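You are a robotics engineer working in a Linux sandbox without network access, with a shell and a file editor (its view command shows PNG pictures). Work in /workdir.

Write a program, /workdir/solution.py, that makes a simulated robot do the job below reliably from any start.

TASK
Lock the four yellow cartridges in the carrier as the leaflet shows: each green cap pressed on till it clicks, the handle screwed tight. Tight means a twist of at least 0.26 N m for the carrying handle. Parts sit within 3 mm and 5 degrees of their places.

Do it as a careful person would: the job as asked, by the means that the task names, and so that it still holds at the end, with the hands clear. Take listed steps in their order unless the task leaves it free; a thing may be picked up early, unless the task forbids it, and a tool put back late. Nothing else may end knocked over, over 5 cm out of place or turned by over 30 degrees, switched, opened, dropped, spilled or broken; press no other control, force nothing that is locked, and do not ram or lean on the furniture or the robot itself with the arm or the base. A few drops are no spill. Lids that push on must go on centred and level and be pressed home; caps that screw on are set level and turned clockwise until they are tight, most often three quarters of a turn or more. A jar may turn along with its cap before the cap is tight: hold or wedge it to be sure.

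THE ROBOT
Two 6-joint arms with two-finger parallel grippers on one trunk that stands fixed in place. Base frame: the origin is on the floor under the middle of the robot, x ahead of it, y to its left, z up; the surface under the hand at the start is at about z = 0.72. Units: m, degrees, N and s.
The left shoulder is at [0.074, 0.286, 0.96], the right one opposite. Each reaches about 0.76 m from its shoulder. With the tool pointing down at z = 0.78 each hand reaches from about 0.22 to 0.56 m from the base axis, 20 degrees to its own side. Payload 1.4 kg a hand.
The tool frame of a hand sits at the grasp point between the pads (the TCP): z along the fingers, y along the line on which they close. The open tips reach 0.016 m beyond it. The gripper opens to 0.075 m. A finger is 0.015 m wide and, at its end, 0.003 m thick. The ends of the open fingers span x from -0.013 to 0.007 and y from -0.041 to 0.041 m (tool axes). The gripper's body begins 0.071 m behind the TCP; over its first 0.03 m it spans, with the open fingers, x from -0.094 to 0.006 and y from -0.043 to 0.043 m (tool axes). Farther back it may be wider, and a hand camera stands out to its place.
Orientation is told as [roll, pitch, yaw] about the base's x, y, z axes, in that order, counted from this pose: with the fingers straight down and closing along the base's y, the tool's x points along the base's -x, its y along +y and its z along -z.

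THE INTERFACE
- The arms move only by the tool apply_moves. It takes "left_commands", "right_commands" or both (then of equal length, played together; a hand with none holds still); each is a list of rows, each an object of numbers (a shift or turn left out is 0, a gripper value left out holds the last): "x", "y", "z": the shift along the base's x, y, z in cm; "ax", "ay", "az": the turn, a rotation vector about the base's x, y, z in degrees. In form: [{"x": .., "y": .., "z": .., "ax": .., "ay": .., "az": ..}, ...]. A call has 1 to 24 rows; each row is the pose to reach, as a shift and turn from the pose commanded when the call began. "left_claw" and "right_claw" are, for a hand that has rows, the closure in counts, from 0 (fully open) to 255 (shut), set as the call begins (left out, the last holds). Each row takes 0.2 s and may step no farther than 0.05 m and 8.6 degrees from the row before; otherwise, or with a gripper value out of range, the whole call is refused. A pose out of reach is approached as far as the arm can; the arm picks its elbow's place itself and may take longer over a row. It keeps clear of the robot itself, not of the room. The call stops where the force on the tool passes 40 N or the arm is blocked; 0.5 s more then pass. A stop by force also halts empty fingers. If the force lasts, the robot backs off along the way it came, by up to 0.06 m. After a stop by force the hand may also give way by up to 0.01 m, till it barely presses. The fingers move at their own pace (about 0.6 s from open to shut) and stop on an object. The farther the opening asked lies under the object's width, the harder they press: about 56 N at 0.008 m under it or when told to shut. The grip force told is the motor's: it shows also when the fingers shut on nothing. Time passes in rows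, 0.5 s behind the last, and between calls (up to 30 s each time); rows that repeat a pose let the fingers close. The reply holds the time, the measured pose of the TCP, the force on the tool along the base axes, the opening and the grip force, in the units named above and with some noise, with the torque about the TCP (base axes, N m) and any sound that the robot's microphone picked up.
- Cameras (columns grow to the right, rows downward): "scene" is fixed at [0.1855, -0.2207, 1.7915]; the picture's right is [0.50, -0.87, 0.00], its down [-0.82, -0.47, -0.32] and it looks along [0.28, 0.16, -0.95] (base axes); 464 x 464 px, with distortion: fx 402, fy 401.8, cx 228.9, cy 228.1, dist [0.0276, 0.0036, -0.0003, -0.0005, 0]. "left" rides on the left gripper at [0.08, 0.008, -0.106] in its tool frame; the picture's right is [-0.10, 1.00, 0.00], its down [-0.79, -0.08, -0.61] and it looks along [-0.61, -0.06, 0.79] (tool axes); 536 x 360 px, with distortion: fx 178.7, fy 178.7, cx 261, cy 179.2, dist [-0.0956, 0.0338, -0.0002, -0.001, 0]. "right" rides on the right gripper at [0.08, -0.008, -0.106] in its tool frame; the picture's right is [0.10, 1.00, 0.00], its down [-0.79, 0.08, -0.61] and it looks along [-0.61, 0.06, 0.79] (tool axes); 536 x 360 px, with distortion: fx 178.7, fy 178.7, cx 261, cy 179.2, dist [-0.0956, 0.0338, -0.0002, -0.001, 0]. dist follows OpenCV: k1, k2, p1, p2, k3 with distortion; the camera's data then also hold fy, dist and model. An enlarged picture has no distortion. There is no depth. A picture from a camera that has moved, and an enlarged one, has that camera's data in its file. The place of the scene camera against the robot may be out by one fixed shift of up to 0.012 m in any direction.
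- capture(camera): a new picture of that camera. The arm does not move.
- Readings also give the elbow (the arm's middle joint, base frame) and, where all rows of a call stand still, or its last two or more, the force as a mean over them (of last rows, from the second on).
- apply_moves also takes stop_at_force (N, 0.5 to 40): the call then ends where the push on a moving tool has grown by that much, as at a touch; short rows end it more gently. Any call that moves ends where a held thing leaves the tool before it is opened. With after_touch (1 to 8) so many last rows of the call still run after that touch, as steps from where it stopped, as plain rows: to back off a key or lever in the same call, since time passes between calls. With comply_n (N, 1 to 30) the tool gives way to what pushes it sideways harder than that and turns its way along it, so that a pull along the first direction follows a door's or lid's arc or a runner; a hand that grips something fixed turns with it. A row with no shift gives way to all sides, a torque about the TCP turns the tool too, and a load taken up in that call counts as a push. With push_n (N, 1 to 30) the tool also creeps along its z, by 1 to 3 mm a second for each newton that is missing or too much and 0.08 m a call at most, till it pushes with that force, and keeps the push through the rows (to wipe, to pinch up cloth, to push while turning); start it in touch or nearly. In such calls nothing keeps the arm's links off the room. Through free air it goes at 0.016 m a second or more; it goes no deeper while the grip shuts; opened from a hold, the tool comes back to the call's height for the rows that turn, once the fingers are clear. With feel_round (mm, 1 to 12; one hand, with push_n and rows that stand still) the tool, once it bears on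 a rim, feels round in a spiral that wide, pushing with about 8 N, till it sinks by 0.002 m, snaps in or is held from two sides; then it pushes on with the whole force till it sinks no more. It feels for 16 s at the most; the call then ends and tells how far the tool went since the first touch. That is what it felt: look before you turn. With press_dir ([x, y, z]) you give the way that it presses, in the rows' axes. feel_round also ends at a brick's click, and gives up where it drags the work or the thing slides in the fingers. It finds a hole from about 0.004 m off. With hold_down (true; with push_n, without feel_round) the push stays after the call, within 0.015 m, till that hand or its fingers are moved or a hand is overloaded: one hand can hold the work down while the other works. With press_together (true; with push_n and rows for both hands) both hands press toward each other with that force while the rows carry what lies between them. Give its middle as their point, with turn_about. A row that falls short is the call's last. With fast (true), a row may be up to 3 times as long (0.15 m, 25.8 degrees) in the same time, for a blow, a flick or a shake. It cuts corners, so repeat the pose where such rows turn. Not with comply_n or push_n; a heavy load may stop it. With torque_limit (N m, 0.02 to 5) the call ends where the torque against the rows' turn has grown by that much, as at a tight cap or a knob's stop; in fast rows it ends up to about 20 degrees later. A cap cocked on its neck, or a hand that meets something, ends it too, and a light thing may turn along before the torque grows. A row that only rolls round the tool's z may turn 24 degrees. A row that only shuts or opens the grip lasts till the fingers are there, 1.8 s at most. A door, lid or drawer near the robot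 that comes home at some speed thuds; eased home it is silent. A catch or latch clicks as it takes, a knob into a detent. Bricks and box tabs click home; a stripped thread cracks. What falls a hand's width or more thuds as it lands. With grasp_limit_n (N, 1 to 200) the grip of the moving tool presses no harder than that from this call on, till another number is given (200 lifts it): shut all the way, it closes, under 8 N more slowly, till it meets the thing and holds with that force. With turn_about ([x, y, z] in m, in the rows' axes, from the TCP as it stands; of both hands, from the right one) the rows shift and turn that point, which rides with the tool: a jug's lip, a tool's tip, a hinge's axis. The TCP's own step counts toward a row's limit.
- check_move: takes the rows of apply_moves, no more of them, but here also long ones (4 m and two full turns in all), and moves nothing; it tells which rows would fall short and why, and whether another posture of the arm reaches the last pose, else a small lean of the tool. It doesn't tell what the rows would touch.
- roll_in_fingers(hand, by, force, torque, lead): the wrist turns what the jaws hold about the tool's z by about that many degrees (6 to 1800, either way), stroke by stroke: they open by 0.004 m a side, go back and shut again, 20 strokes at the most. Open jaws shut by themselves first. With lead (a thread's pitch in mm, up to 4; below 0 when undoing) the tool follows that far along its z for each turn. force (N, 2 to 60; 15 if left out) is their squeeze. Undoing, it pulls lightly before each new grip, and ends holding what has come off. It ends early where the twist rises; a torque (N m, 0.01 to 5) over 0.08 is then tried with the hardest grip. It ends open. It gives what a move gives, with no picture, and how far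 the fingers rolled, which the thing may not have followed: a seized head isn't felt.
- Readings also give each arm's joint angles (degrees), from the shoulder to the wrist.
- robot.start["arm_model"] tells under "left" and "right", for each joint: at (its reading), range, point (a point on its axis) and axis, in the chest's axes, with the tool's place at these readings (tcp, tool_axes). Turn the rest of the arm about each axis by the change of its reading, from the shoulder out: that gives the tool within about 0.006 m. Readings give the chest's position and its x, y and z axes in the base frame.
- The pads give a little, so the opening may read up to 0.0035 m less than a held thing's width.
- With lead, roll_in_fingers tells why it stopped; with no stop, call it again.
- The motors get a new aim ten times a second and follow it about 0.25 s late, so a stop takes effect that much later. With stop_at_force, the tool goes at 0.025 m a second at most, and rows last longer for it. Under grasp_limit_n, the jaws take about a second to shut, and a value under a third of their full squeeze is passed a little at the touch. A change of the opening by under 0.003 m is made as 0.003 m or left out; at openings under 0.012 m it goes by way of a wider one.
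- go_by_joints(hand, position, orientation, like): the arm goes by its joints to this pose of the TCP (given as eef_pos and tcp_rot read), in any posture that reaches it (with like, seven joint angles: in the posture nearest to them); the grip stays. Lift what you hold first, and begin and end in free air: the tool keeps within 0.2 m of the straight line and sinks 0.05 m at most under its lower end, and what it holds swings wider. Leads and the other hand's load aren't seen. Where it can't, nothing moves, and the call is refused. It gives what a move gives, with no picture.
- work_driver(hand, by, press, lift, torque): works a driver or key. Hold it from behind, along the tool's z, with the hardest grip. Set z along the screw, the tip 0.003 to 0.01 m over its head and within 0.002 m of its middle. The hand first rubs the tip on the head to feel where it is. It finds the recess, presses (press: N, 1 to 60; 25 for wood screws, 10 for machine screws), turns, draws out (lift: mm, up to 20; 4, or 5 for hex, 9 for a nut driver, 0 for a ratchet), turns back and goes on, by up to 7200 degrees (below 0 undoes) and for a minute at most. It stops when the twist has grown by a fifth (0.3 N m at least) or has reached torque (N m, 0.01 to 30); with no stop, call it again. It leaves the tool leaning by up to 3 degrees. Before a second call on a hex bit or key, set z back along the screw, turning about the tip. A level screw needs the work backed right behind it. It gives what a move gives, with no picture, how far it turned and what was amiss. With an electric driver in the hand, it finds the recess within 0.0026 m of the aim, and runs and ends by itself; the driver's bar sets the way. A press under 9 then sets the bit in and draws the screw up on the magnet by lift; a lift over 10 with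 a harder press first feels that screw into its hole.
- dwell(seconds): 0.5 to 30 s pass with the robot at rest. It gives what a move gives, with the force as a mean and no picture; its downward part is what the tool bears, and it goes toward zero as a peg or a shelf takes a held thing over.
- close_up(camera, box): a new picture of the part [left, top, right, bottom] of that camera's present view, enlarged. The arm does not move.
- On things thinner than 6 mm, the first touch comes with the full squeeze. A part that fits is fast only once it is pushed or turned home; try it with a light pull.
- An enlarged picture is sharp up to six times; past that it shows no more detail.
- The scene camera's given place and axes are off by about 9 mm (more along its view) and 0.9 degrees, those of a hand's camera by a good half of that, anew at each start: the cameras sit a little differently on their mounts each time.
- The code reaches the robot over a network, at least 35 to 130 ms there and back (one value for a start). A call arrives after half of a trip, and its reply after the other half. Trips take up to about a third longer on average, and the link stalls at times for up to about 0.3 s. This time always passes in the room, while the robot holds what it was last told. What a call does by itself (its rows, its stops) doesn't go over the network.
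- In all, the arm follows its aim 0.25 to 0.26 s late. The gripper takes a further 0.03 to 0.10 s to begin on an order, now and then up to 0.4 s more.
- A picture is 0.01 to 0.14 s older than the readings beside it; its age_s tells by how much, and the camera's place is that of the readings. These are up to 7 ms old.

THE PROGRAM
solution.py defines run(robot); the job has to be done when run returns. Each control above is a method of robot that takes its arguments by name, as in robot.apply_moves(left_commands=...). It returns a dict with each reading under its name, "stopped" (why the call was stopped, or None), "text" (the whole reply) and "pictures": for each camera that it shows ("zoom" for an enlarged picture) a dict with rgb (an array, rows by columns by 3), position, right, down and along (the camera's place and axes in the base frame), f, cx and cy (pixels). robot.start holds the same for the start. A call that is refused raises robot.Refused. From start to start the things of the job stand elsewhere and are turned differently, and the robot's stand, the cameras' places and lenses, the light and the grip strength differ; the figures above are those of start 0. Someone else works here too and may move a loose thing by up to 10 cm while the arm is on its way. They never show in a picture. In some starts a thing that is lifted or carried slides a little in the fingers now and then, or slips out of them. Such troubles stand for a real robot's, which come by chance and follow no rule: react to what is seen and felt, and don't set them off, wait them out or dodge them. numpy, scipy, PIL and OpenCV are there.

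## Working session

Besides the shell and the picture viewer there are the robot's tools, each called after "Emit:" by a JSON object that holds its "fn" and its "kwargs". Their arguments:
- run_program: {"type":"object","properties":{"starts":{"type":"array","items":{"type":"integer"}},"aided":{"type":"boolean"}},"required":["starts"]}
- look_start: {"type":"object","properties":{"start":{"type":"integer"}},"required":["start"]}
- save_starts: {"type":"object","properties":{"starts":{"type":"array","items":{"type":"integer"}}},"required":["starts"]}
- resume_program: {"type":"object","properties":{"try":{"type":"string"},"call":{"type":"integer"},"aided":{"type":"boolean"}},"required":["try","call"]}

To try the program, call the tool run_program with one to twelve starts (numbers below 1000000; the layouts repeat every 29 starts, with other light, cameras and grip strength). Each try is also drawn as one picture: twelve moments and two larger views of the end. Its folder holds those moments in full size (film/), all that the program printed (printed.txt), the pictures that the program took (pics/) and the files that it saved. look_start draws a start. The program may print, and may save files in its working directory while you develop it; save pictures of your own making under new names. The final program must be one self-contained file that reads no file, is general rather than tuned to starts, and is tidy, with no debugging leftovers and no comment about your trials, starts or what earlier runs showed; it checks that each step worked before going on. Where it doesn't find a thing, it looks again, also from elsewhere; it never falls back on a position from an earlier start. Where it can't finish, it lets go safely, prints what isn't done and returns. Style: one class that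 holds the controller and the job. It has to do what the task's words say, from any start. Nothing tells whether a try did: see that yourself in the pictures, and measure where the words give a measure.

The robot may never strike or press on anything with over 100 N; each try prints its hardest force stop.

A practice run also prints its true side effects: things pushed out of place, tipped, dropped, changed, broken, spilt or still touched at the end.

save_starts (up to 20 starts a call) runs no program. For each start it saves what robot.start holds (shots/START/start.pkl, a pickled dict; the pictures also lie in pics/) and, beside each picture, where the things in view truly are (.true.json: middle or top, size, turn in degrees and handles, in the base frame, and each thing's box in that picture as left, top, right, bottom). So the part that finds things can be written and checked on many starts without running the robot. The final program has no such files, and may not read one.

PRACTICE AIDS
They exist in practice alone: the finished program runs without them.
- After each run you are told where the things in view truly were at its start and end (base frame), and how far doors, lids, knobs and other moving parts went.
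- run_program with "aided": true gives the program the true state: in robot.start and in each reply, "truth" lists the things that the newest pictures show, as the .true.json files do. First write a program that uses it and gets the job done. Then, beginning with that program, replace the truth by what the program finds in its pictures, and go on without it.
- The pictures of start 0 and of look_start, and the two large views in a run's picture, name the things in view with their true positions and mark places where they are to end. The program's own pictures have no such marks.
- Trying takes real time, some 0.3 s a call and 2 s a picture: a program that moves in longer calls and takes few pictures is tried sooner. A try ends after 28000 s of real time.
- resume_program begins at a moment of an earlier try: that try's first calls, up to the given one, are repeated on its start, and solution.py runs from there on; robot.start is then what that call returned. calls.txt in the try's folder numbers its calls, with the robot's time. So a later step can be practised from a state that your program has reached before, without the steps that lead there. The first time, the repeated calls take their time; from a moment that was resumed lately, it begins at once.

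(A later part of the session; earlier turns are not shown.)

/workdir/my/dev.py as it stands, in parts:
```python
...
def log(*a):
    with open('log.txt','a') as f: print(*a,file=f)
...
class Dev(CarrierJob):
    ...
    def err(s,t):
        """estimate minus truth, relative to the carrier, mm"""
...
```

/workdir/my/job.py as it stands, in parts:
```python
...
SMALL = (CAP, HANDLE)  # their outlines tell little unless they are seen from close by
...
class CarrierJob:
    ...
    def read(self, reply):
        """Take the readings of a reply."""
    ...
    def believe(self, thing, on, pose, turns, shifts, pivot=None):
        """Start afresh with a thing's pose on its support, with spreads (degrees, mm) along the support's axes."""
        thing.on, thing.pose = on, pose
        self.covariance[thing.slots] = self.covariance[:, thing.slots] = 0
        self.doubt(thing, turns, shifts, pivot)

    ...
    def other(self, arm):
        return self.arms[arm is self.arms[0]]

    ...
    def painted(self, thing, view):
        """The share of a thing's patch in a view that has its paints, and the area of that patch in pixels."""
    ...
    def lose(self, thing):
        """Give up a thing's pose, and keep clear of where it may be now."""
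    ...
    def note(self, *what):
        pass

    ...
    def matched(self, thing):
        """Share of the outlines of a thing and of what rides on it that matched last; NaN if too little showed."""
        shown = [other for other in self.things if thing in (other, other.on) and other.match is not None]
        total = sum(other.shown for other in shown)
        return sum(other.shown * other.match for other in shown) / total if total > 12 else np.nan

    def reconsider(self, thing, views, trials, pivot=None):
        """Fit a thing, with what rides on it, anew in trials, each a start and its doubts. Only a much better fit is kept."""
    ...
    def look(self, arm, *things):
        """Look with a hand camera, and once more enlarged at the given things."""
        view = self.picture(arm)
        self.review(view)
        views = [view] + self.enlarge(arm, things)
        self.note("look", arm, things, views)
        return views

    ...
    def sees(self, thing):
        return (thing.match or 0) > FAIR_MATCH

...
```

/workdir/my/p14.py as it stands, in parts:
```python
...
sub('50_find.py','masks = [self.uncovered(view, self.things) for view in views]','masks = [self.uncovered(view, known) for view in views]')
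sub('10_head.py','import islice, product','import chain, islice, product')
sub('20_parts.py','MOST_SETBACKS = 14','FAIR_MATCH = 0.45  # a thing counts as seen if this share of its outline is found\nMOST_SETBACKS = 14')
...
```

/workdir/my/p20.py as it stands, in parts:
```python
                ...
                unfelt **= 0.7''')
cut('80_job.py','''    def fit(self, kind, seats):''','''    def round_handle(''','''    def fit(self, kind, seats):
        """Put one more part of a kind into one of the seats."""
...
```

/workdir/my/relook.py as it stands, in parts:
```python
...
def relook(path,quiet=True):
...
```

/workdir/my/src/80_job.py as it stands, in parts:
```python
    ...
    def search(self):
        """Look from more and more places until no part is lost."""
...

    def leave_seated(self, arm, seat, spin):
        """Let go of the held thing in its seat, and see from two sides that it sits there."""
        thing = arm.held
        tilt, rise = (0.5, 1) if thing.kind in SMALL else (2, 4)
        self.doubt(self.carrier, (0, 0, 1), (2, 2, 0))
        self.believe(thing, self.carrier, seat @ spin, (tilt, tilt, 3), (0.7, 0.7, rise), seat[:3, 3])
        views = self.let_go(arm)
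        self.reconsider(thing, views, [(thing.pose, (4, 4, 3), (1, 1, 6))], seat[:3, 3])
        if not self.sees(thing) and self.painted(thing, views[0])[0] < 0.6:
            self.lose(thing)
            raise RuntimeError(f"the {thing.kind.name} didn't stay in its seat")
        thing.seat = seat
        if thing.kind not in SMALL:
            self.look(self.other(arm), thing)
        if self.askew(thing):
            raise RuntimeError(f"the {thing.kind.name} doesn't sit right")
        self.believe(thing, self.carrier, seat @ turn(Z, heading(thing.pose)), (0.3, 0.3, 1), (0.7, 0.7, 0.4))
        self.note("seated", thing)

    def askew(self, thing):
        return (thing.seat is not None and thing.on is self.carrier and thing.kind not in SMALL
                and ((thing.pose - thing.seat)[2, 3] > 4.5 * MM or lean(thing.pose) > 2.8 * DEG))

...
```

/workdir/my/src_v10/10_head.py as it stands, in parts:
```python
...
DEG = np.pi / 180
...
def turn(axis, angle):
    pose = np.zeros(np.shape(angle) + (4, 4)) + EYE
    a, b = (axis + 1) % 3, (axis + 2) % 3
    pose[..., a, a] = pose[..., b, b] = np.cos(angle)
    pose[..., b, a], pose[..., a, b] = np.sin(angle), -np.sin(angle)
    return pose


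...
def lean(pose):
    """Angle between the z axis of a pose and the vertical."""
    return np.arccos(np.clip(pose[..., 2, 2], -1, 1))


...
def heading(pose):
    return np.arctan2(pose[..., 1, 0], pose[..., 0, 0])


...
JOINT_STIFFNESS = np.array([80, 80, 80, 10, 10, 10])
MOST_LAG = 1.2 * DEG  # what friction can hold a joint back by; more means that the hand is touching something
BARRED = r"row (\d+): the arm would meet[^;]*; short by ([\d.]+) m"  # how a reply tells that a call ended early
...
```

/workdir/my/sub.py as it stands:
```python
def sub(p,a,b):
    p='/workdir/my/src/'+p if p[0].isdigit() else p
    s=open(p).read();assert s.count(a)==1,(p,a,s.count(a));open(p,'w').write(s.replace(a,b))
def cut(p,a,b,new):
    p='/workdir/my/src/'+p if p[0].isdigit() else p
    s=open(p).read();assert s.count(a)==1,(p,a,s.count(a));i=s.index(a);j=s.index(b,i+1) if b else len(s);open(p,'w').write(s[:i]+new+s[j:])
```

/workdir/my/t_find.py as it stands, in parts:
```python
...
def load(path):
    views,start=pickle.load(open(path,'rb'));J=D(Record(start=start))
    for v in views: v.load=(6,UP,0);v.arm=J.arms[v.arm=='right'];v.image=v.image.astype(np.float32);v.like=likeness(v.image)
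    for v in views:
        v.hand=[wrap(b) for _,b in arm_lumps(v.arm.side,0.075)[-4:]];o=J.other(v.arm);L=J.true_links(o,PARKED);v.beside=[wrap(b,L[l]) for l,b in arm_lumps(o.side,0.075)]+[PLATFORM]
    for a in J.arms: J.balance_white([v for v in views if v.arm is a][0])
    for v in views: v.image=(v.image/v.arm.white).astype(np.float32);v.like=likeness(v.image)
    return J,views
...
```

```bash
cd /workdir/my; cp -r src src_v11; cat > p21.py <<'EOF'
from sub import *
cut('80_job.py','    def leave_seated(','    def askew(','''    def see_seated(self, thing, views, seat):
        """Judge from views of a thing, which is believed to sit in a seat, if it rather leans there or stands too high."""
        doubts = [((4, 4, 3), (1, 1, 1)), ((0, 0, 3), (1, 1, 8)), ((4, 4, 3), (1, 1, 6))]
        self.reconsider(thing, views, [(thing.pose, *doubt) for doubt in doubts], seat[:3, 3])

    def leave_seated(self, arm, seat, spin):
        """Let go of the held thing in its seat, and see from two sides that it sits there."""
        thing = arm.held
        self.doubt(self.carrier, (0, 0, 1), (2, 2, 0))
        self.believe(thing, self.carrier, seat @ spin, (0.5, 0.5, 3), (0.7, 0.7, 1), seat[:3, 3])
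        views = self.let_go(arm)
        self.see_seated(thing, views, seat)
        if not self.sees(thing) and self.painted(thing, views[0])[0] < 0.6:
            self.lose(thing)
            raise RuntimeError(f"the {thing.kind.name} didn't stay in its seat")
        thing.seat = seat
        if thing.kind not in SMALL:
            self.see_seated(thing, views + self.look(self.other(arm), thing), seat)
        if self.askew(thing):
            raise RuntimeError(f"the {thing.kind.name} doesn't sit right")
        self.believe(thing, self.carrier, seat @ turn(Z, heading(thing.pose)), (0.3, 0.3, 1), (0.7, 0.7, 0.4))
        self.note("seated", thing)

''')
sub('10_head.py','MOST_LAG = 1.2 * DEG','MOST_LAG = 2 * DEG')
EOF
cat sub.py; python3 p21.py; python3 build.py; grep -n "def see_seated" -A26 src/80_job.py | tail -8
cat > t_seat.py <<'EOF'
"""replay leave_seated on saved looks"""
from relook import *
import re
def shots_of(p):
    st,armname,idx,shots,truth=pickle.load(open(p,'rb'))
    return armname,[{k:{**q,'rgb':cv2.imdecode(q['rgb'],1)} for k,q in x.items()} for x in shots]
dev.log=lambda *a:None
for run in sys.argv[1:]:
    L=open(f'/workdir/runs/{run}/log.txt').read().splitlines()
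    for i,l in enumerate(L):
        if re.search('SEATED (cartridge|yoke)|sit right',l):
            ns=[int(re.search(r'#(\d+)',x)[1]) for x in L[max(0,i-4):i] if ' look ' in x][-2:]
            J,arm,things=relook(f'/workdir/runs/{run}/look{ns[0]:04d}.pkl');t=things[0]
            sh=shots_of(f'/workdir/runs/{run}/look{ns[0]:04d}.pkl')[1];sh2=shots_of(f'/workdir/runs/{run}/look{ns[1]:04d}.pkl')[1]
            q={arm.name:sh,J.other(arm).name:sh2}
            J.robot.capture=lambda camera:{'pictures':q[camera][0]}
            J.robot.close_up=lambda camera,box:{'pictures':q[camera][-1] if len(q[camera])>1 else {'zoom':q[camera][0][camera]}}
            seat=min(t.kind.seats,key=lambda s:norm((s-t.pose)[:3,3]));spin=inv(seat)@t.pose
            arm.held=t
            def let_go(a): a.held=None;v=J.look(a,t);J.m1=J.matched(t);return v
            J.let_go=let_go;J.save=lambda n:None
            J.doubt0=J.doubt;first=[1]
            def doubt(th,*a):
                if first: first.pop();return
                J.doubt0(th,*a)
            J.doubt=doubt;ask=J.askew
            def askew(th): J.res=(J.m1,J.matched(t),lean(t.pose)/DEG,(t.pose-seat)[2,3]*1000,J.err(t));return ask(th)
            J.askew=askew
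            try: J.leave_seated(arm,seat,spin);r='ok'
            except RuntimeError as e: r=str(e)
            print(run,ns,t.kind.name,'m %.2f %.2f lean %.1f h %.1f %s'%J.res,r)
EOF
export OMP_NUM_THREADS=1; python3 t_seat.py 043_start71 044_start68
```

```text
def sub(p,a,b):
    p='/workdir/my/src/'+p if p[0].isdigit() else p
    s=open(p).read();assert s.count(a)==1,(p,a,s.count(a));open(p,'w').write(s.replace(a,b))
def cut(p,a,b,new):
    p='/workdir/my/src/'+p if p[0].isdigit() else p
    s=open(p).read();assert s.count(a)==1,(p,a,s.count(a));i=s.index(a);j=s.index(b,i+1) if b else len(s);open(p,'w').write(s[:i]+new+s[j:])
2075 lines
234-            raise RuntimeError(f"the {thing.kind.name} doesn't sit right")
235-        self.believe(thing, self.carrier, seat @ turn(Z, heading(thing.pose)), (0.3, 0.3, 1), (0.7, 0.7, 0.4))
236-        self.note("seated", thing)
237-
238-    def askew(self, thing):
239-        return (thing.seat is not None and thing.on is self.carrier and thing.kind not in SMALL
240-                and ((thing.pose - thing.seat)[2, 3] > 4.5 * MM or lean(thing.pose) > 2.8 * DEG))
241-Traceback (most recent call last):
  File "/workdir/my/t_seat.py", line 13, in <module>
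    J,arm,things=relook(f'/workdir/runs/{run}/look{ns[0]:04d}.pkl');t=things[0]
                 ~~~~~~^^^^^^^^^^^^^^^^^^^^^^^^^^^^^^^^^^^^^^^^^^^^
  File "/workdir/my/relook.py", line 7, in relook
    J=offline(io.BytesIO(st));J.keep_looks=False;J.pics=False;J.reply={'time':0}
  File "/workdir/my/dev.py", line 115, in offline
    J=Dev.__new__(Dev);J.robot=Record(truth=None,calls=0);return J.restore_from(path)
                                                                 ~~~~~~~~~~~~~~^^^^^^
  File "/workdir/my/dev.py", line 109, in restore_from
    s.__dict__.update(U(open(path,'rb') if isinstance(path,str) else path).load());s.robot.calls=s.at
                      ~~~~~~~~~~~~~~~~~~~~~~~~~~~~~~~~~~~~~~~~~~~~~~~~~~~~~~~~~^^
AttributeError: Can't get attribute 'Robot' on <module '__main__' from '/workdir/my/t_seat.py'>
```

```bash
cd /workdir/my; export OMP_NUM_THREADS=1; sed -i 's/^import re$/import re\nclass Robot: pass\nclass Refused(Exception): pass/' t_seat.py; python3 t_seat.py 043_start71 044_start68 2>&1 | tail -20
```

```text
                 ~~~~~~^^^^^^^^^^^^^^^^^^^^^^^^^^^^^^^^^^^^^^^^^^^^
  File "/workdir/my/relook.py", line 7, in relook
    J=offline(io.BytesIO(st));J.keep_looks=False;J.pics=False;J.reply={'time':0}
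  File "/workdir/my/dev.py", line 115, in offline
    J=Dev.__new__(Dev);J.robot=Record(truth=None,calls=0);return J.restore_from(path)
                                                                 ~~~~~~~~~~~~~~^^^^^^
  File "/workdir/my/dev.py", line 109, in restore_from
    s.__dict__.update(U(open(path,'rb') if isinstance(path,str) else path).load());s.robot.calls=s.at
                      ~~~~~~~~~~~~~~~~~~~~~~~~~~~~~~~~~~~~~~~~~~~~~~~~~~~~~~~~~^^
  File "/workdir/my/dev.py", line 15, in __getattr__
    f=getattr(s.r,n)
              ^^^
  File "/workdir/my/dev.py", line 15, in __getattr__
    f=getattr(s.r,n)
              ^^^
  File "/workdir/my/dev.py", line 15, in __getattr__
    f=getattr(s.r,n)
              ^^^
  [Previous line repeated 993 more times]
RecursionError: maximum recursion depth exceeded
```

```bash
cd /workdir/my; export OMP_NUM_THREADS=1; sed -i 's/^class Robot: pass$/class Robot: pass\ndev.Spy=Robot/' t_seat.py; python3 t_seat.py 043_start71 044_start68 2>&1 | tail -20
```

```text
Traceback (most recent call last):
  File "/workdir/my/t_seat.py", line 32, in <module>
    try: J.leave_seated(arm,seat,spin);r='ok'
         ~~~~~~~~~~~~~~^^^^^^^^^^^^^^^
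  File "/workdir/my/job.py", line 1922, in leave_seated
    views = self.let_go(arm)
  File "/workdir/my/t_seat.py", line 23, in let_go
    def let_go(a): a.held=None;v=J.look(a,t);J.m1=J.matched(t);return v
                                 ~~~~~~^^^^^
  File "/workdir/my/dev.py", line 88, in look
    s.dump(f)
    ~~~~~~^^^
  File "/workdir/my/dev.py", line 105, in dump
    P(f).dump(d);f.flush()
    ~~~~~~~~~^^^
_pickle.PicklingError: Can't pickle <function <lambda> at 0x7ff375ef6e80>: attribute lookup <lambda> on __main__ failed
```

```bash
cd /workdir/my; export OMP_NUM_THREADS=1; sed -i 's/J.save=lambda n:None/J.save=lambda n:None;J.dump=lambda f:None/' t_seat.py; python3 t_seat.py 043_start71 044_start68 2>&1 | tail -20
```

```text
043_start71 [226, 228] cartridge m 0.44 0.93 lean 5.2 h 3.2 err[ 0.3 -0.3 -0.2] true[-34.  -35.   10.5] tilt 5.2/5 yaw 103.0 the cartridge doesn't sit right
043_start71 [253, 255] cartridge m 0.86 0.90 lean 2.8 h 2.3 err[-0.5 -0.1  0.2] true[-36.  -38.    9.5] tilt 2.9/3 yaw 103.0 the cartridge doesn't sit right
043_start71 [278, 280] cartridge m 0.97 0.90 lean 1.0 h 1.6 err[ 0.  -0.1  0.5] true[-39.  -39.    8.5] tilt 1.0/1 yaw 102.0 ok
043_start71 [318, 320] yoke plate m 0.85 0.80 lean 0.4 h -0.2 err[-0.6  0.4 -0.2] true[  1.   0. 180.] tilt 0.4/0 yaw -90.0 ok
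044_start68 [60, 62] cartridge m 0.93 0.85 lean 0.2 h 1.0 err[-0.5 -0.   0.9] true[41.  40.   7.5] tilt 0.2/0 yaw -85.0 ok
044_start68 [99, 101] cartridge m 0.95 0.95 lean 0.4 h 1.3 err[0.4 0.7 0.3] true[ 40.  -41.    8.5] tilt 0.3/0 yaw -30.0 ok
044_start68 [145, 147] cartridge m 0.94 0.87 lean 0.2 h 0.7 err[0.5 0.  0.5] true[-41.   40.    7.5] tilt 0.2/0 yaw -115.0 ok
044_start68 [189, 191] cartridge m 0.74 0.88 lean 0.6 h 1.0 err[ 0.5 -0.4 -0.1] true[-41.  -39.    8.5] tilt 0.7/1 yaw 100.0 ok
044_start68 [216, 218] cartridge m 0.95 0.87 lean 0.7 h 1.4 err[0.4 0.2 0.4] true[-41.  -41.    8.5] tilt 0.7/1 yaw 100.0 ok
044_start68 [252, 254] yoke plate m 0.76 0.82 lean 0.1 h -0.5 err[ 0.7  0.4 -0.5] true[ -1.   0. 180.] tilt 0.2/0 yaw -89.0 ok
```

```bash
cd /workdir/my; export OMP_NUM_THREADS=1; (python3 t_seat.py 044_start58 044_start59 044_start60 044_start69 044_start70 > a1.txt 2>&1 &  python3 t_seat.py 044_start74 044_start75 044_start76 044_start77 > a2.txt 2>&1; wait); cat a1.txt a2.txt | sed -E 's/err.*tilt/tilt/' | cut -c1-130
```

```text
044_start58 [72, 74] cartridge m 0.90 0.94 lean 0.2 h 1.4 tilt 0.2/0 yaw 151.0 ok
044_start58 [111, 113] cartridge m 0.89 0.93 lean 0.4 h 1.6 tilt 0.4/0 yaw 123.0 ok
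044_start58 [149, 151] cartridge m 0.93 0.91 lean 0.1 h 0.7 tilt 0.1/0 yaw -52.0 ok
044_start58 [219, 221] cartridge m 0.93 0.97 lean 0.3 h 1.3 tilt 0.3/0 yaw 46.0 ok
044_start58 [268, 270] yoke plate m 0.79 0.84 lean 0.1 h -0.6 tilt 0.1/0 yaw -90.0 ok
044_start59 [71, 73] cartridge m 0.84 0.92 lean 0.2 h 0.9 tilt 0.2/0 yaw -87.0 ok
044_start59 [118, 120] cartridge m 0.95 0.88 lean 0.4 h 1.6 tilt 0.5/1 yaw 33.0 ok
044_start59 [177, 179] cartridge m 0.95 0.77 lean 0.3 h 0.5 tilt 0.2/0 yaw 145.0 ok
044_start59 [266, 268] cartridge m 0.95 0.83 lean 0.1 h 1.1 tilt 0.1/0 yaw 161.0 ok
044_start59 [307, 309] yoke plate m 0.83 0.82 lean 0.1 h -0.4 tilt 0.2/0 yaw -90.0 ok
044_start60 [81, 83] cartridge m 0.93 0.92 lean 0.3 h 1.0 tilt 0.3/0 yaw 38.0 ok
044_start60 [118, 120] cartridge m 0.92 0.72 lean 0.3 h 0.6 tilt 0.4/1 yaw 32.0 ok
044_start60 [158, 160] cartridge m 0.98 0.93 lean 0.3 h 0.7 tilt 0.2/0 yaw 84.0 ok
044_start60 [192, 194] cartridge m 0.90 0.79 lean 0.6 h 0.5 tilt 0.6/1 yaw -120.0 ok
044_start60 [230, 232] yoke plate m 0.77 0.81 lean 0.2 h -0.2 tilt 0.3/0 yaw -90.0 ok
044_start69 [72, 74] cartridge m 0.89 0.91 lean 0.2 h 1.4 tilt 0.2/0 yaw 70.0 ok
044_start69 [111, 113] cartridge m 0.76 0.74 lean 0.2 h 1.6 tilt 0.1/0 yaw 117.0 ok
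044_start69 [151, 153] cartridge m 0.80 0.92 lean 1.1 h 1.7 tilt 0.9/1 yaw -125.0 ok
044_start69 [192, 194] cartridge m 0.98 0.93 lean 0.8 h 1.5 tilt 0.6/1 yaw -104.0 ok
044_start69 [231, 233] yoke plate m 0.80 0.83 lean 0.3 h -0.0 tilt 0.2/0 yaw -90.0 ok
044_start70 [61, 63] cartridge m 0.93 0.95 lean 0.3 h 0.5 tilt 0.2/0 yaw -45.0 ok
044_start70 [99, 101] cartridge m 0.93 0.89 lean 0.3 h 0.9 tilt 0.2/0 yaw -40.0 ok
044_start70 [137, 139] cartridge m 0.97 0.81 lean 0.1 h 0.8 tilt 0.1/0 yaw 175.0 ok
044_start70 [179, 181] cartridge m 0.99 0.93 lean 0.2 h 1.2 tilt 0.2/0 yaw -5.0 ok
044_start70 [217, 219] yoke plate m 0.80 0.79 lean 0.1 h -0.3 tilt 0.2/0 yaw -90.0 ok
044_start74 [64, 66] cartridge m 0.92 0.86 lean 0.4 h 1.7 tilt 0.4/0 yaw 131.0 ok
044_start74 [110, 112] cartridge m 0.74 0.39 lean 2.1 h -0.5 tilt 2.2/0 yaw 138.0 ok
044_start74 [150, 152] cartridge m 0.94 0.85 lean 0.3 h 0.8 tilt 0.3/0 yaw -157.0 ok
044_start74 [191, 193] cartridge m 0.90 0.95 lean 0.8 h 0.9 tilt 0.9/0 yaw -31.0 ok
044_start74 [235, 237] yoke plate m 0.83 0.84 lean 0.2 h -0.3 tilt 0.2/0 yaw -90.0 ok
044_start75 [66, 68] cartridge m 0.89 0.94 lean 0.2 h 1.0 tilt 0.3/0 yaw -57.0 ok
044_start75 [107, 109] cartridge m 0.91 0.89 lean 0.2 h 1.2 tilt 0.2/0 yaw -66.0 ok
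044_start75 [147, 149] cartridge m 0.92 0.77 lean 0.2 h 0.9 tilt 0.1/0 yaw -90.0 ok
044_start75 [187, 189] cartridge m 0.99 0.88 lean 0.2 h 1.1 tilt 0.1/0 yaw 17.0 ok
044_start75 [224, 226] yoke plate m 0.81 0.81 lean 0.2 h -0.2 tilt 0.3/0 yaw -90.0 ok
044_start76 [63, 65] cartridge m 0.91 0.83 lean 0.3 h 1.0 tilt 0.3/0 yaw -164.0 ok
044_start76 [99, 101] cartridge m 0.96 0.89 lean 0.3 h 1.5 tilt 0.3/0 yaw 142.0 ok
044_start76 [140, 142] cartridge m 0.89 0.95 lean 0.3 h 0.7 tilt 0.3/0 yaw -179.0 ok
044_start76 [198, 200] cartridge m 0.93 0.99 lean 0.5 h 0.7 tilt 0.6/0 yaw -19.0 ok
044_start76 [237, 239] yoke plate m 0.81 0.84 lean 0.1 h -0.2 tilt 0.2/0 yaw -89.0 ok
044_start77 [89, 91] cartridge m 0.71 0.92 lean 0.2 h 1.2 tilt 0.2/0 yaw -95.0 ok
044_start77 [134, 136] cartridge m 0.95 0.94 lean 0.9 h 2.0 tilt 0.9/1 yaw -17.0 ok
044_start77 [176, 178] cartridge m 0.90 0.88 lean 0.2 h 0.7 tilt 0.2/0 yaw -170.0 ok
044_start77 [242, 244] cartridge m 0.83 0.95 lean 0.3 h 1.7 tilt 0.3/0 yaw -71.0 ok
044_start77 [281, 283] yoke plate m 0.81 0.82 lean 0.2 h 0.0 tilt 0.2/0 yaw -89.0 ok
```

```bash
cd /workdir/my; cat mo.py; python3 mo.py 044_start60 4 1 36 37 41 42 46 47 50 51 2>&1 | tail -3; grep -n -i -E "handle|SETBACK" ../runs/044_start60/log.txt | cut -c1-220 | head -24
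```

```text
"""mo.py RUN cols scale n n n -> a.png"""
import cv2,numpy as np,glob,sys,os
if os.path.exists('/workdir/my/a.png'): os.remove('/workdir/my/a.png')
d=glob.glob(f'/workdir/runs/{sys.argv[1]}*')[0];c=int(sys.argv[2]);k=float(sys.argv[3]);names=[int(n) for n in sys.argv[4:]]
have=[int(f[-8:-4]) for f in glob.glob(d+'/o[0-9]*.jpg')];names=[min(have,key=lambda h:abs(h-n)) for n in names]
ims=[cv2.resize(cv2.imread(f'{d}/o{n:04d}.jpg'),(int(536*k),int(360*k)),interpolation=cv2.INTER_CUBIC) for n in names]
for im,n in zip(ims,names): cv2.putText(im,str(n),(5,20),0,0.7,(0,255,255),2)
while len(ims)%c: ims.append(0*ims[0])
cv2.imwrite('/workdir/my/a.png',np.vstack([np.hstack(ims[i:i+c]) for i in range(0,len(ims),c)]))
2:  #26 t42 rivals handle ['m0.43 f1019 ax[-0.6  0.7]', 'm0.42 f931 ax[ 0.8 -0.5]', 'm0.48 f461 ax[-0.5 -0.8]', 'm0.36 f493 ax[0.6 0.7]', 'm0.54 f733 ax[1.  0.2]', 'm0.39 f820 ax[0. 0.]', 'm0.45 f622 ax[0. 0.]', 'm0.34 f
3:  #26 t42 rivals handle ['m0.39 f291 ax[-0.9  0.3]', 'm0.31 f202 ax[0.7 0.6]', 'm0.23 f305 ax[ 0.7 -0.6]', 'm0.31 f213 ax[0.6 0.7]', 'm0.31 f316 ax[ 0. -1.]', 'm0.24 f211 ax[0. 0.]', 'm0.20 f251 ax[0. 0.]', 'm0.17 f218
4:  #26 t42 rivals handle ['m0.00 f-74 ax[-1.  0.]', 'm0.00 f-214 ax[0.3 0.9]', 'm0.00 f-261 ax[ 0.3 -0.9]', 'm0.21 f39 ax[-1.  -0.2]', 'm0.25 f39 ax[-1.   0.2]', 'm0.00 f-263 ax[0. 0.]', 'm0.00 f-371 ax[0. 0.]']
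5:  #26 t42 rivals handle ['m0.00 f-299 ax[-1.  0.]', 'm0.00 f-350 ax[0.3 0.9]', 'm0.00 f-326 ax[ 0.3 -0.9]', 'm0.00 f-462 ax[-0.8 -0.5]', 'm0.00 f-180 ax[-1.  -0.2]', 'm0.00 f-398 ax[0. 0.]', 'm0.00 f-392 ax[0. 0.]']
6:  #26 t42 rivals handle ['m0.17 f445 ax[0.7 0.6]', 'm0.26 f381 ax[-1.  0.]', 'm0.19 f351 ax[-0.3 -0.9]', 'm0.24 f352 ax[0.8 0.5]', 'm0.19 f220 ax[0.3 0.9]', 'm0.20 f465 ax[0. 0.]', 'm0.22 f392 ax[0. 0.]']
7:  #26 t42 rivals handle ['m0.24 f292 ax[1. 0.]', 'm0.19 f279 ax[-1.  0.]', 'm0.12 f296 ax[-0.3 -0.9]', 'm0.13 f199 ax[ 0.3 -0.9]', 'm0.22 f271 ax[ 1.  -0.2]', 'm0.16 f197 ax[0. 0.]', 'm0.19 f294 ax[0. 0.]']
8:  #26 t42 rivals handle ['m0.38 f708 ax[0. 0.]', 'm0.40 f581 ax[-0.8 -0.5]', 'm0.53 f465 ax[-0.6 -0.7]', 'm0.46 f604 ax[0. 0.]', 'm0.55 f823 ax[0. 0.]', 'm0.38 f552 ax[0. 0.]', 'm0.33 f296 ax[0. 0.]', 'm0.00 f-326 ax[0
9:  #26 t42 rivals handle ['m0.22 f301 ax[0. 0.]', 'm0.15 f210 ax[ 0.3 -0.9]', 'm0.13 f234 ax[ 0. -1.]', 'm0.17 f199 ax[0. 0.]', 'm0.19 f294 ax[0. 0.]']
10:  #26 t42 rivals handle ['m0.26 f467 ax[0. 0.]', 'm0.15 f126 ax[-1.  -0.2]', 'm0.17 f245 ax[-0.8 -0.5]', 'm0.27 f449 ax[0. 0.]', 'm0.27 f527 ax[0. 0.]']
11:  #26 t42 rivals handle ['m0.20 f162 ax[0. 0.]', 'm0.16 f51 ax[-0.6  0.7]', 'm0.24 f165 ax[-0.3  0.9]', 'm0.14 f437 ax[0. 0.]', 'm0.17 f383 ax[0. 0.]', 'm0.18 f493 ax[0. 0.]', 'm0.12 f439 ax[0. 0.]', 'm0.20 f116 ax[1.
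12:  #26 t42 rivals handle ['m0.07 f461 ax[0. 0.]', 'm0.16 f2 ax[ 0.8 -0.5]', 'm0.23 f11 ax[ 1.  -0.2]', 'm0.00 f-60 ax[0. 0.]', 'm0.00 f-154 ax[0. 0.]', 'm0.00 f-118 ax[0. 0.]', 'm0.00 f-256 ax[0. 0.]', 'm0.00 f-287 ax[
13:  #26 t42 rivals handle ['m0.25 f192 ax[0. 0.]', 'm0.20 f166 ax[-1.  -0.2]', 'm0.25 f41 ax[-1.   0.2]', 'm0.00 f-397 ax[0. 0.]', 'm0.00 f-264 ax[0. 0.]']
16:  #30 t78 rivals handle ['m0.54 f10371 ax[ 0. -0.]', 'm0.25 f4940 ax[0. 1.]', 'm0.00 f-183 ax[0.8 0.5]', 'm0.52 f10118 ax[0. 0.]', 'm0.46 f8441 ax[0. 0.]', 'm0.55 f10372 ax[0. 0.]', 'm0.47 f10211 ax[0. 0.]', 'm0.29 f5
17:  #34 t85 rivals handle ['m0.24 f2046 ax[-0. -0.]', 'm0.43 f2639 ax[1.  0.2]', 'm0.36 f3035 ax[-1.  -0.2]', 'm0.21 f1479 ax[0. 0.]', 'm0.24 f1779 ax[0. 0.]', 'm0.17 f1787 ax[0. 0.]', 'm0.28 f1602 ax[0. 0.]', 'm0.33 f3
18:  #41 t95 rivals handle ['m0.34 f2354 ax[0.6 0.4]', 'm0.69 f2838 ax[ 0.8 -0.5]', 'm0.47 f2259 ax[ 0.6 -0.7]', 'm0.36 f2288 ax[0. 0.]', 'm0.36 f2010 ax[0. 0.]', 'm0.44 f2476 ax[0. 0.]', 'm0.43 f2438 ax[0. 0.]', 'm0.39 
19:  #44 t99 rivals handle ['m0.50 f13677 ax[ 0.8 -0.4]', 'm0.39 f9154 ax[ 1.  -0.2]', 'm0.29 f9091 ax[-0.3  0.9]', 'm0.63 f13585 ax[0. 0.]', 'm0.61 f13678 ax[0. 0.]', 'm0.50 f13120 ax[0. 0.]', 'm0.37 f8790 ax[0. 0.]', '
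21:  #48 t109 look cartridge m0.93 p0.95 err[-0.1  0.1  1.3] true[-53.  151.   -0.5] tilt 0.1/0 yaw 49.0 BAD handle 0.11/53/p0.54
22:  #55 t114 look cartridge m0.94 p0.96 err[-0.1  0.2  1.3] true[-53.  151.   -0.5] tilt 0.1/0 yaw 49.0 BAD handle 0.09/55/p0.53
24:  #61 t119 look cartridge m0.88 p0.97 err[-0.2  0.4  0.6] true[-51.  153.   33.5] tilt 0.3/0 yaw 49.0 hand[ 50.4  -0.4 131.2] BAD handle 0.06/53/p0.54
45:  #98 t170 look cartridge m0.90 p0.97 err[-0.9  0.   1.5] true[ 44.  -46.   53.5] tilt 5.1/5 yaw 33.0 hand[108.1  -0.5  86.9] BAD handle 0.11/47/p0.57
55:  #118 t196 look cartridge m0.89 p0.95 err[-0.4  2.7 -2. ] true[ 40.  -41.    8.5] tilt 1.6/1 yaw 32.0 BAD handle 0.16/49/p0.57
56:  #120 t196 look cartridge m0.69 p0.86 err[-0.3  1.9 -1.1] true[ 40.  -41.    8.5] tilt 1.0/1 yaw 32.0 BAD handle 0.42/48/p0.57
60:  #124 t205 look cartridge m0.95 p0.92 err[-0.3  1.1  1.1] true[110.  227.   -0.5] tilt 0.1/0 yaw 89.0 BAD handle 0.34/53/p0.78
61:  #129 t209 look cartridge m0.96 p0.92 err[-0.6  1.6  1.1] true[110.  227.   -0.5] tilt 0.1/0 yaw 89.0 BAD cartridge 0.00/8/p0.63 BAD handle 0.31/51/p0.80
```

View /workdir/my/a.png

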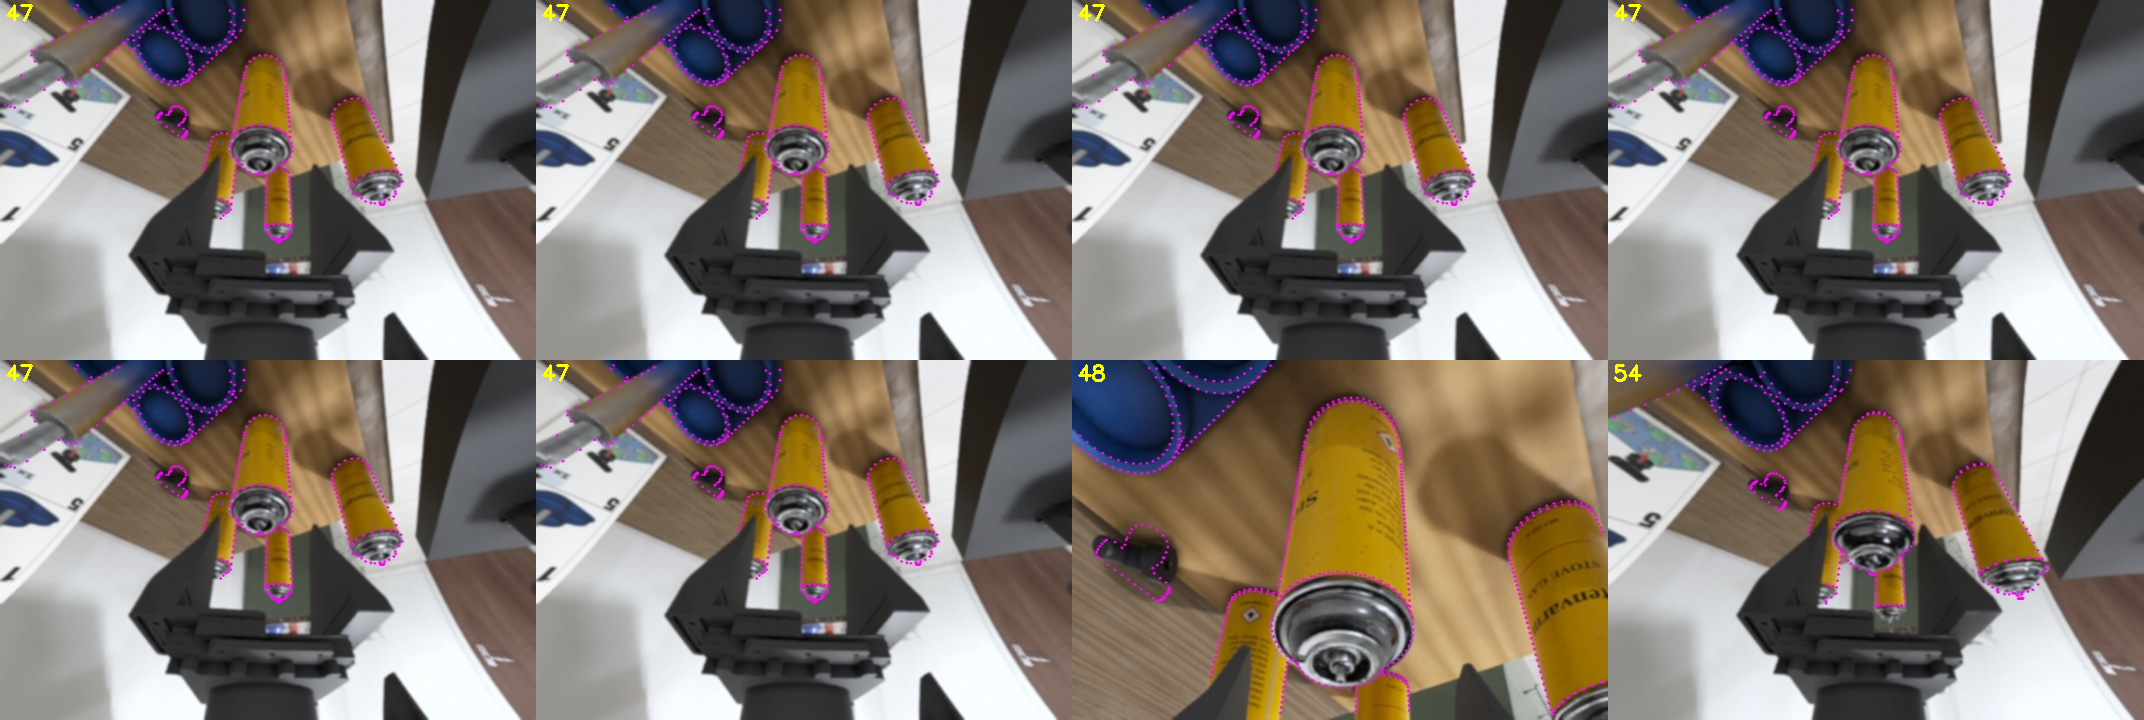

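```bash
cd /workdir/my; grep -n -E "^ *#(10[0-9]|11[0-2]) " ../runs/044_start74/log.txt | cut -c1-200
```

```text
40:   #100 t145 sink at[ 0.5 -0.3  6.6] lean[-0.   0.5] F[ 2.4 -0.2 -2.8]
41:   #101 t148 sunk at[-0.7  1.2  3.5] lean[ 0.3 -0.4] F[ 0.9 -1.7  1.2]
42:   #102 t150 sink at[0.5 1.3 3. ] lean[-0.1 -0.3] F[-3.7  0.5 -1.5]
43:   #103 t152 sunk at[0.2 0.8 3.1] lean[-0.  -0.1] F[-0.4 -1.   1.4]
44:   #104 t156 press at[0.1 0.1 2.6] lean[-0.1 -0.3] F[-6.9  0.3 -1.4]
45:   #105 t160 press at[-1.3 -0.   2.1] lean[-0.1 -0.2] F[-11.4   0.5  -2. ]
46:  #110 t164 look cartridge m0.84 p0.96 err[-0.4 -3.7 -1.7] true[40.  40.   7.5] tilt 2.9/0 yaw 138.0
47:  #112 t164 look cartridge m0.21 p0.86 err[-0.4 -3.7 -1.6] true[40.  40.   7.5] tilt 2.8/0 yaw 138.0
48:#112 t164 SEATED cartridge err[-0.5  0.5 -0.1] true[40.  40.   7.5] tilt 0.1/0 yaw 138.0
50:#112 t164 PLAN cartridge at[325.5 324.5 816.5] left cost 0.1 w65 tilt 30 -> seat[410.1  43.  742.2] lean 0
```

```bash
cd /workdir/my; python3 mo.py 044_start74 2 1.5 109 110 111 112
```

```text
(no output)
```

View /workdir/my/a.png

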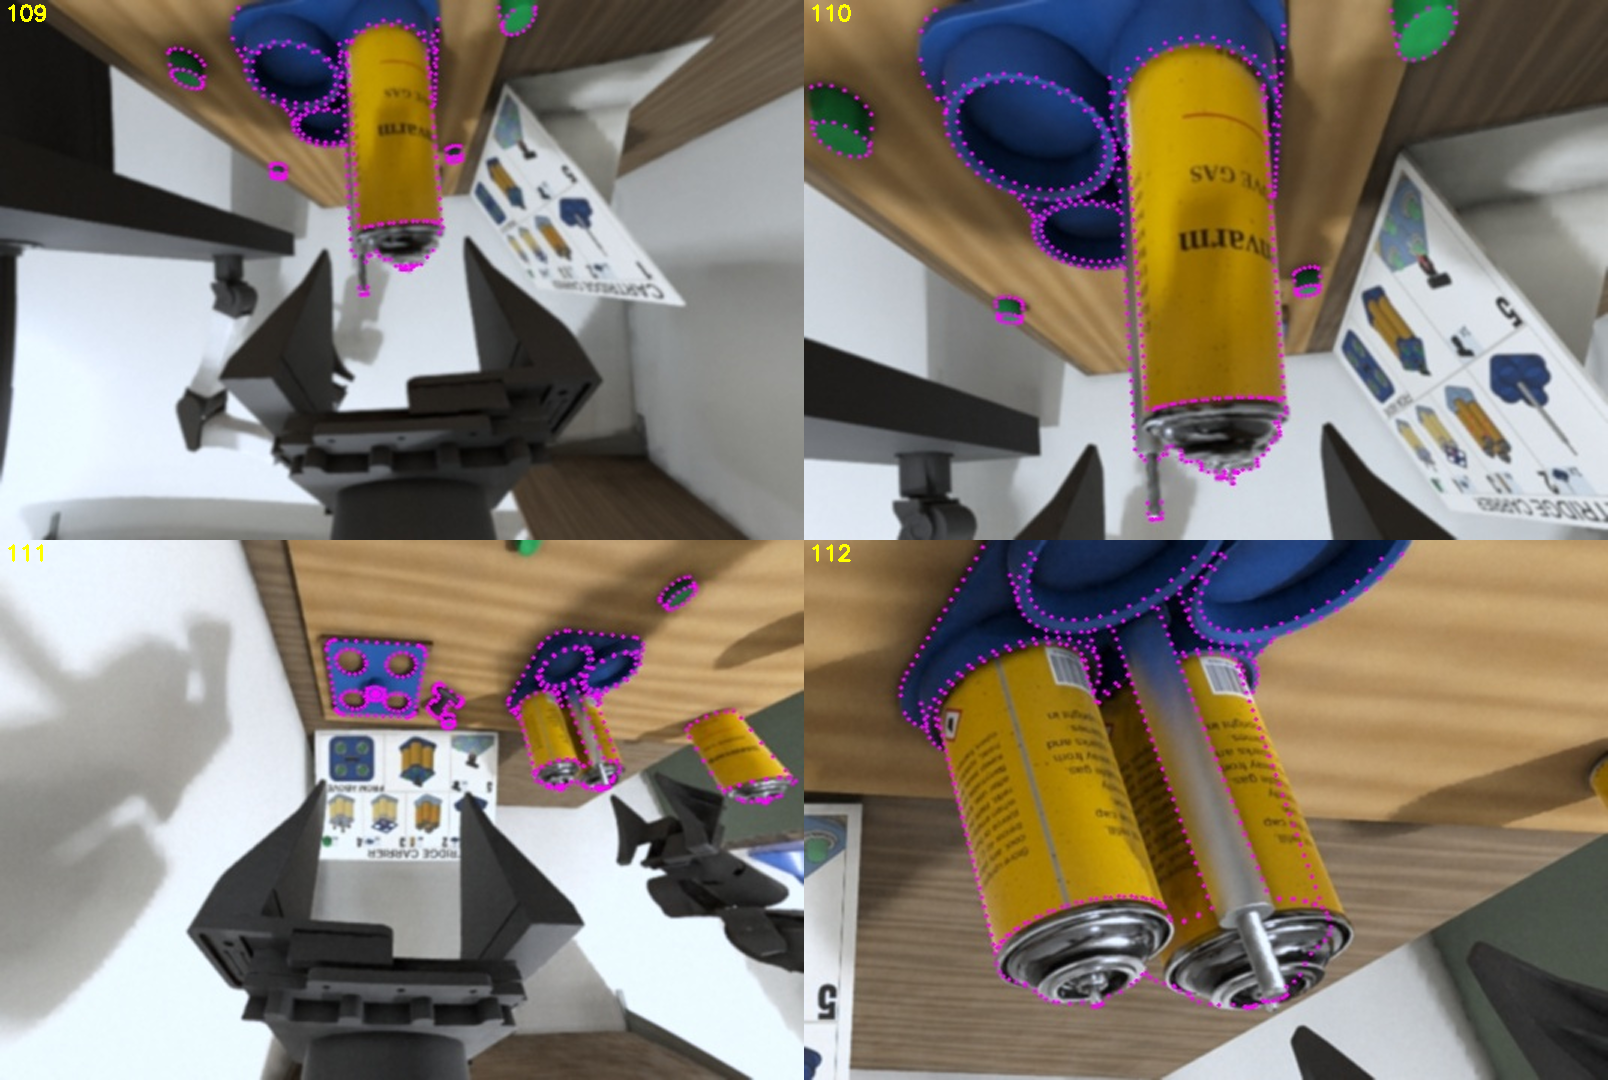

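```bash
cd /workdir/my; export OMP_NUM_THREADS=1; cat > p22.py <<'EOF'
from sub import *
cut('80_job.py','    def see_seated(','    def leave_seated(','''    def see_seated(self, thing, views, seat):
        """Judge from views if a thing sits right in a seat, or rather leans there or stands too high."""
        doubts = [((1, 1, 3), (1, 1, 1)), ((4, 4, 3), (1, 1, 1)), ((0, 0, 3), (1, 1, 8)), ((4, 4, 3), (1, 1, 6))]
        self.reconsider(thing, views, [(seat @ turn(Z, heading(thing.pose)), *doubt) for doubt in doubts], seat[:3, 3])

''')
EOF
python3 p22.py; python3 build.py; (python3 t_seat.py 043_start71 044_start68 044_start69 044_start60 > a1.txt 2>&1 &  python3 t_seat.py 044_start74 044_start59 044_start77 > a2.txt 2>&1; wait); cat a1.txt a2.txt | sed -E 's/err.*tilt/tilt/' | cut -c1-130 | awk '$0!~/ok$/ || $9>0.9 || $7<0.7'
```

```text
2075 lines
043_start71 [226, 228] cartridge m 0.44 0.93 lean 5.2 h 3.2 tilt 5.2/5 yaw 103.0 the cartridge doesn't sit right
043_start71 [253, 255] cartridge m 0.86 0.86 lean 2.8 h 2.4 tilt 2.8/3 yaw 103.0 ok
043_start71 [278, 280] cartridge m 0.97 0.90 lean 1.0 h 1.6 tilt 1.0/1 yaw 102.0 ok
043_start71 [318, 320] yoke plate m 0.85 0.80 lean 0.4 h -0.2 tilt 0.4/0 yaw -90.0 ok
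044_start68 [252, 254] yoke plate m 0.76 0.82 lean 0.1 h -0.5 tilt 0.2/0 yaw -89.0 ok
044_start69 [151, 153] cartridge m 0.80 0.92 lean 1.1 h 1.7 tilt 0.9/1 yaw -125.0 ok
044_start69 [231, 233] yoke plate m 0.80 0.83 lean 0.3 h -0.0 tilt 0.2/0 yaw -90.0 ok
044_start60 [230, 232] yoke plate m 0.77 0.81 lean 0.2 h -0.2 tilt 0.3/0 yaw -90.0 ok
044_start74 [235, 237] yoke plate m 0.83 0.84 lean 0.2 h -0.3 tilt 0.2/0 yaw -90.0 ok
044_start59 [307, 309] yoke plate m 0.83 0.82 lean 0.1 h -0.4 tilt 0.2/0 yaw -90.0 ok
044_start77 [134, 136] cartridge m 0.95 0.66 lean 0.6 h 1.1 tilt 0.6/1 yaw -17.0 ok
044_start77 [281, 283] yoke plate m 0.81 0.82 lean 0.2 h 0.0 tilt 0.2/0 yaw -89.0 ok
```

```bash
cd /workdir/my; export OMP_NUM_THREADS=1; python3 - <<'EOF'
from sub import *
sub('80_job.py','lean(thing.pose) > 2.8 * DEG','lean(thing.pose) > 2 * DEG')
EOF
python3 build.py; ls ../runs/044_start60/pics | sed -n 20,90p | grep png | tr '\n' ' '; cat t_drop.py; grep -n -E "SETBACK|PLAN handle|rivals handle" ../runs/044_start60/log.txt | tail -12 | cut -c1-330
```

```text
2075 lines
018_left.png 022_right.png 024_right.png 027_right.png 029_right.png 032_right.png 036_left.png 037_zoom.png 041_right.png 042_zoom.png 046_left.png 047_zoom.png 050_left.png 051_zoom.png 053_left.png 054_zoom.png 058_right.png 059_zoom.png 066_right.png 067_zoom.png 073_right.png 074_zoom.png 076_right.png 077_zoom.png 078_left.png 079_zoom.png 096_right.png 097_zoom.png 098_left.png 099_zoom.png 102_right.png 103_zoom.png 106_right.png 107_zoom.png 111_right.png 112_zoom.png from relook import *
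dev.log=lambda *a:print(*a) if '-v' in sys.argv else None
for n in [a for a in sys.argv[2:] if a[0]!='-']:
    J,arm,things=relook(f'/workdir/runs/{sys.argv[1]}/look{int(n):04d}.pkl');t0=time.time()
    try: views=J.look(arm,*things)
    except KeyError: print(n,'no zoom');continue
    for t in things:
        if t in J.things and t.on is None: J.examine(t,views)
    print(n,[t.kind.name for t in things],[f'm{t.match} {J.err(t)}' for t in J.of_kind(HANDLE)],f'{time.time()-t0:.1f}s')
17:  #34 t85 rivals handle ['m0.24 f2046 ax[-0. -0.]', 'm0.43 f2639 ax[1.  0.2]', 'm0.36 f3035 ax[-1.  -0.2]', 'm0.21 f1479 ax[0. 0.]', 'm0.24 f1779 ax[0. 0.]', 'm0.17 f1787 ax[0. 0.]', 'm0.28 f1602 ax[0. 0.]', 'm0.33 f3133 ax[-1.  -0.2]', 'm0.36 f1993 ax[1.  0.2]', 'm0.46 f5607 ax[0.8 0.1]', 'm0.48 f5647 ax[0.7 0.4]']
18:  #41 t95 rivals handle ['m0.34 f2354 ax[0.6 0.4]', 'm0.69 f2838 ax[ 0.8 -0.5]', 'm0.47 f2259 ax[ 0.6 -0.7]', 'm0.36 f2288 ax[0. 0.]', 'm0.36 f2010 ax[0. 0.]', 'm0.44 f2476 ax[0. 0.]', 'm0.43 f2438 ax[0. 0.]', 'm0.39 f2817 ax[-0.6 -0.7]', 'm0.39 f2965 ax[-0.8 -0.5]', 'm0.69 f2896 ax[ 0.7 -0.4]', 'm0.40 f2034 ax[ 0.3 -0.7]']
19:  #44 t99 rivals handle ['m0.50 f13677 ax[ 0.8 -0.4]', 'm0.39 f9154 ax[ 1.  -0.2]', 'm0.29 f9091 ax[-0.3  0.9]', 'm0.63 f13585 ax[0. 0.]', 'm0.61 f13678 ax[0. 0.]', 'm0.50 f13120 ax[0. 0.]', 'm0.37 f8790 ax[0. 0.]', 'm0.44 f9787 ax[1.  0.2]', 'm0.49 f10500 ax[ 1.  -0.2]', 'm0.49 f8462 ax[ 0.8 -0.1]', 'm0.30 f9868 ax[-0.5  0.6
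186:#366 t472 PLAN handle at[545.   25.1 744.6] left cost 1.6 w58 tilt 30 -> seat[402.1 -92.5 945.8] lean 0
188:  #370 t479 rivals handle ['m0.25 f4918 ax[0. 0.]', 'm0.24 f6739 ax[-0.3  0.9]', 'm0.38 f3417 ax[1.  0.2]', 'm0.38 f6075 ax[0. 0.]', 'm0.29 f5973 ax[0. 0.]', 'm0.21 f5050 ax[0. 0.]', 'm0.20 f4270 ax[0. 0.]', 'm0.29 f6451 ax[-0.3  0.9]', 'm0.28 f6628 ax[-0.6 -0.7]', 'm0.38 f6978 ax[0.  0.8]', 'm0.30 f5158 ax[0.5 0.6]']
189:#370 t479 SETBACK the handle isn't where it was
190:  #371 t479 rivals handle ['m0.32 f317 ax[ 0.3 -0.9]', 'm0.26 f287 ax[-0.8  0.5]', 'm0.45 f322 ax[0.6 0.7]', 'm0.40 f321 ax[0.6 0.7]', 'm0.36 f181 ax[-0.8 -0.5]', 'm0.26 f215 ax[0. 0.]', 'm0.18 f269 ax[0. 0.]']
191:  #371 t479 rivals handle ['m0.22 f407 ax[-0.5  0.8]', 'm0.25 f161 ax[-0.8 -0.5]', 'm0.48 f529 ax[ 1.  -0.2]', 'm0.36 f471 ax[0. 1.]', 'm0.34 f511 ax[-0.3  0.9]', 'm0.27 f195 ax[0. 0.]', 'm0.19 f244 ax[0. 0.]']
192:  #371 t479 rivals handle ['m0.41 f653 ax[-0.7  0.6]', 'm0.33 f590 ax[0.8 0.5]', 'm0.26 f618 ax[-0.3 -0.9]', 'm0.26 f635 ax[ 0. -1.]', 'm0.39 f586 ax[-0.3 -0.9]', 'm0.41 f803 ax[0. 0.]', 'm0.47 f797 ax[0. 0.]']
193:  #371 t479 rivals handle ['m0.32 f86 ax[-0.8 -0.5]', 'm0.60 f659 ax[ 0.8 -0.5]', 'm0.28 f339 ax[-0.5  0.8]', 'm0.40 f323 ax[1.  0.2]', 'm0.28 f364 ax[ 1.  -0.2]', 'm0.39 f476 ax[0. 0.]', 'm0.40 f485 ax[0. 0.]', 'm0.17 f217 ax[0. 0.]', 'm0.14 f200 ax[0. 0.]', 'm0.27 f524 ax[-0.3  0.9]', 'm0.34 f542 ax[-0.6 -0.7]', 'm0.31 f44
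195:#378 t493 PLAN handle at[543.5  25.6 746.5] left cost 30.8 w58 tilt 130 -> stop[348.9 107.8 753.2] lean 103
206:#408 t531 PLAN handle at[370.6 119.  747.8] left cost 2.7 w32 tilt 80 -> seat[401.3 -91.  945.8] lean 0
```

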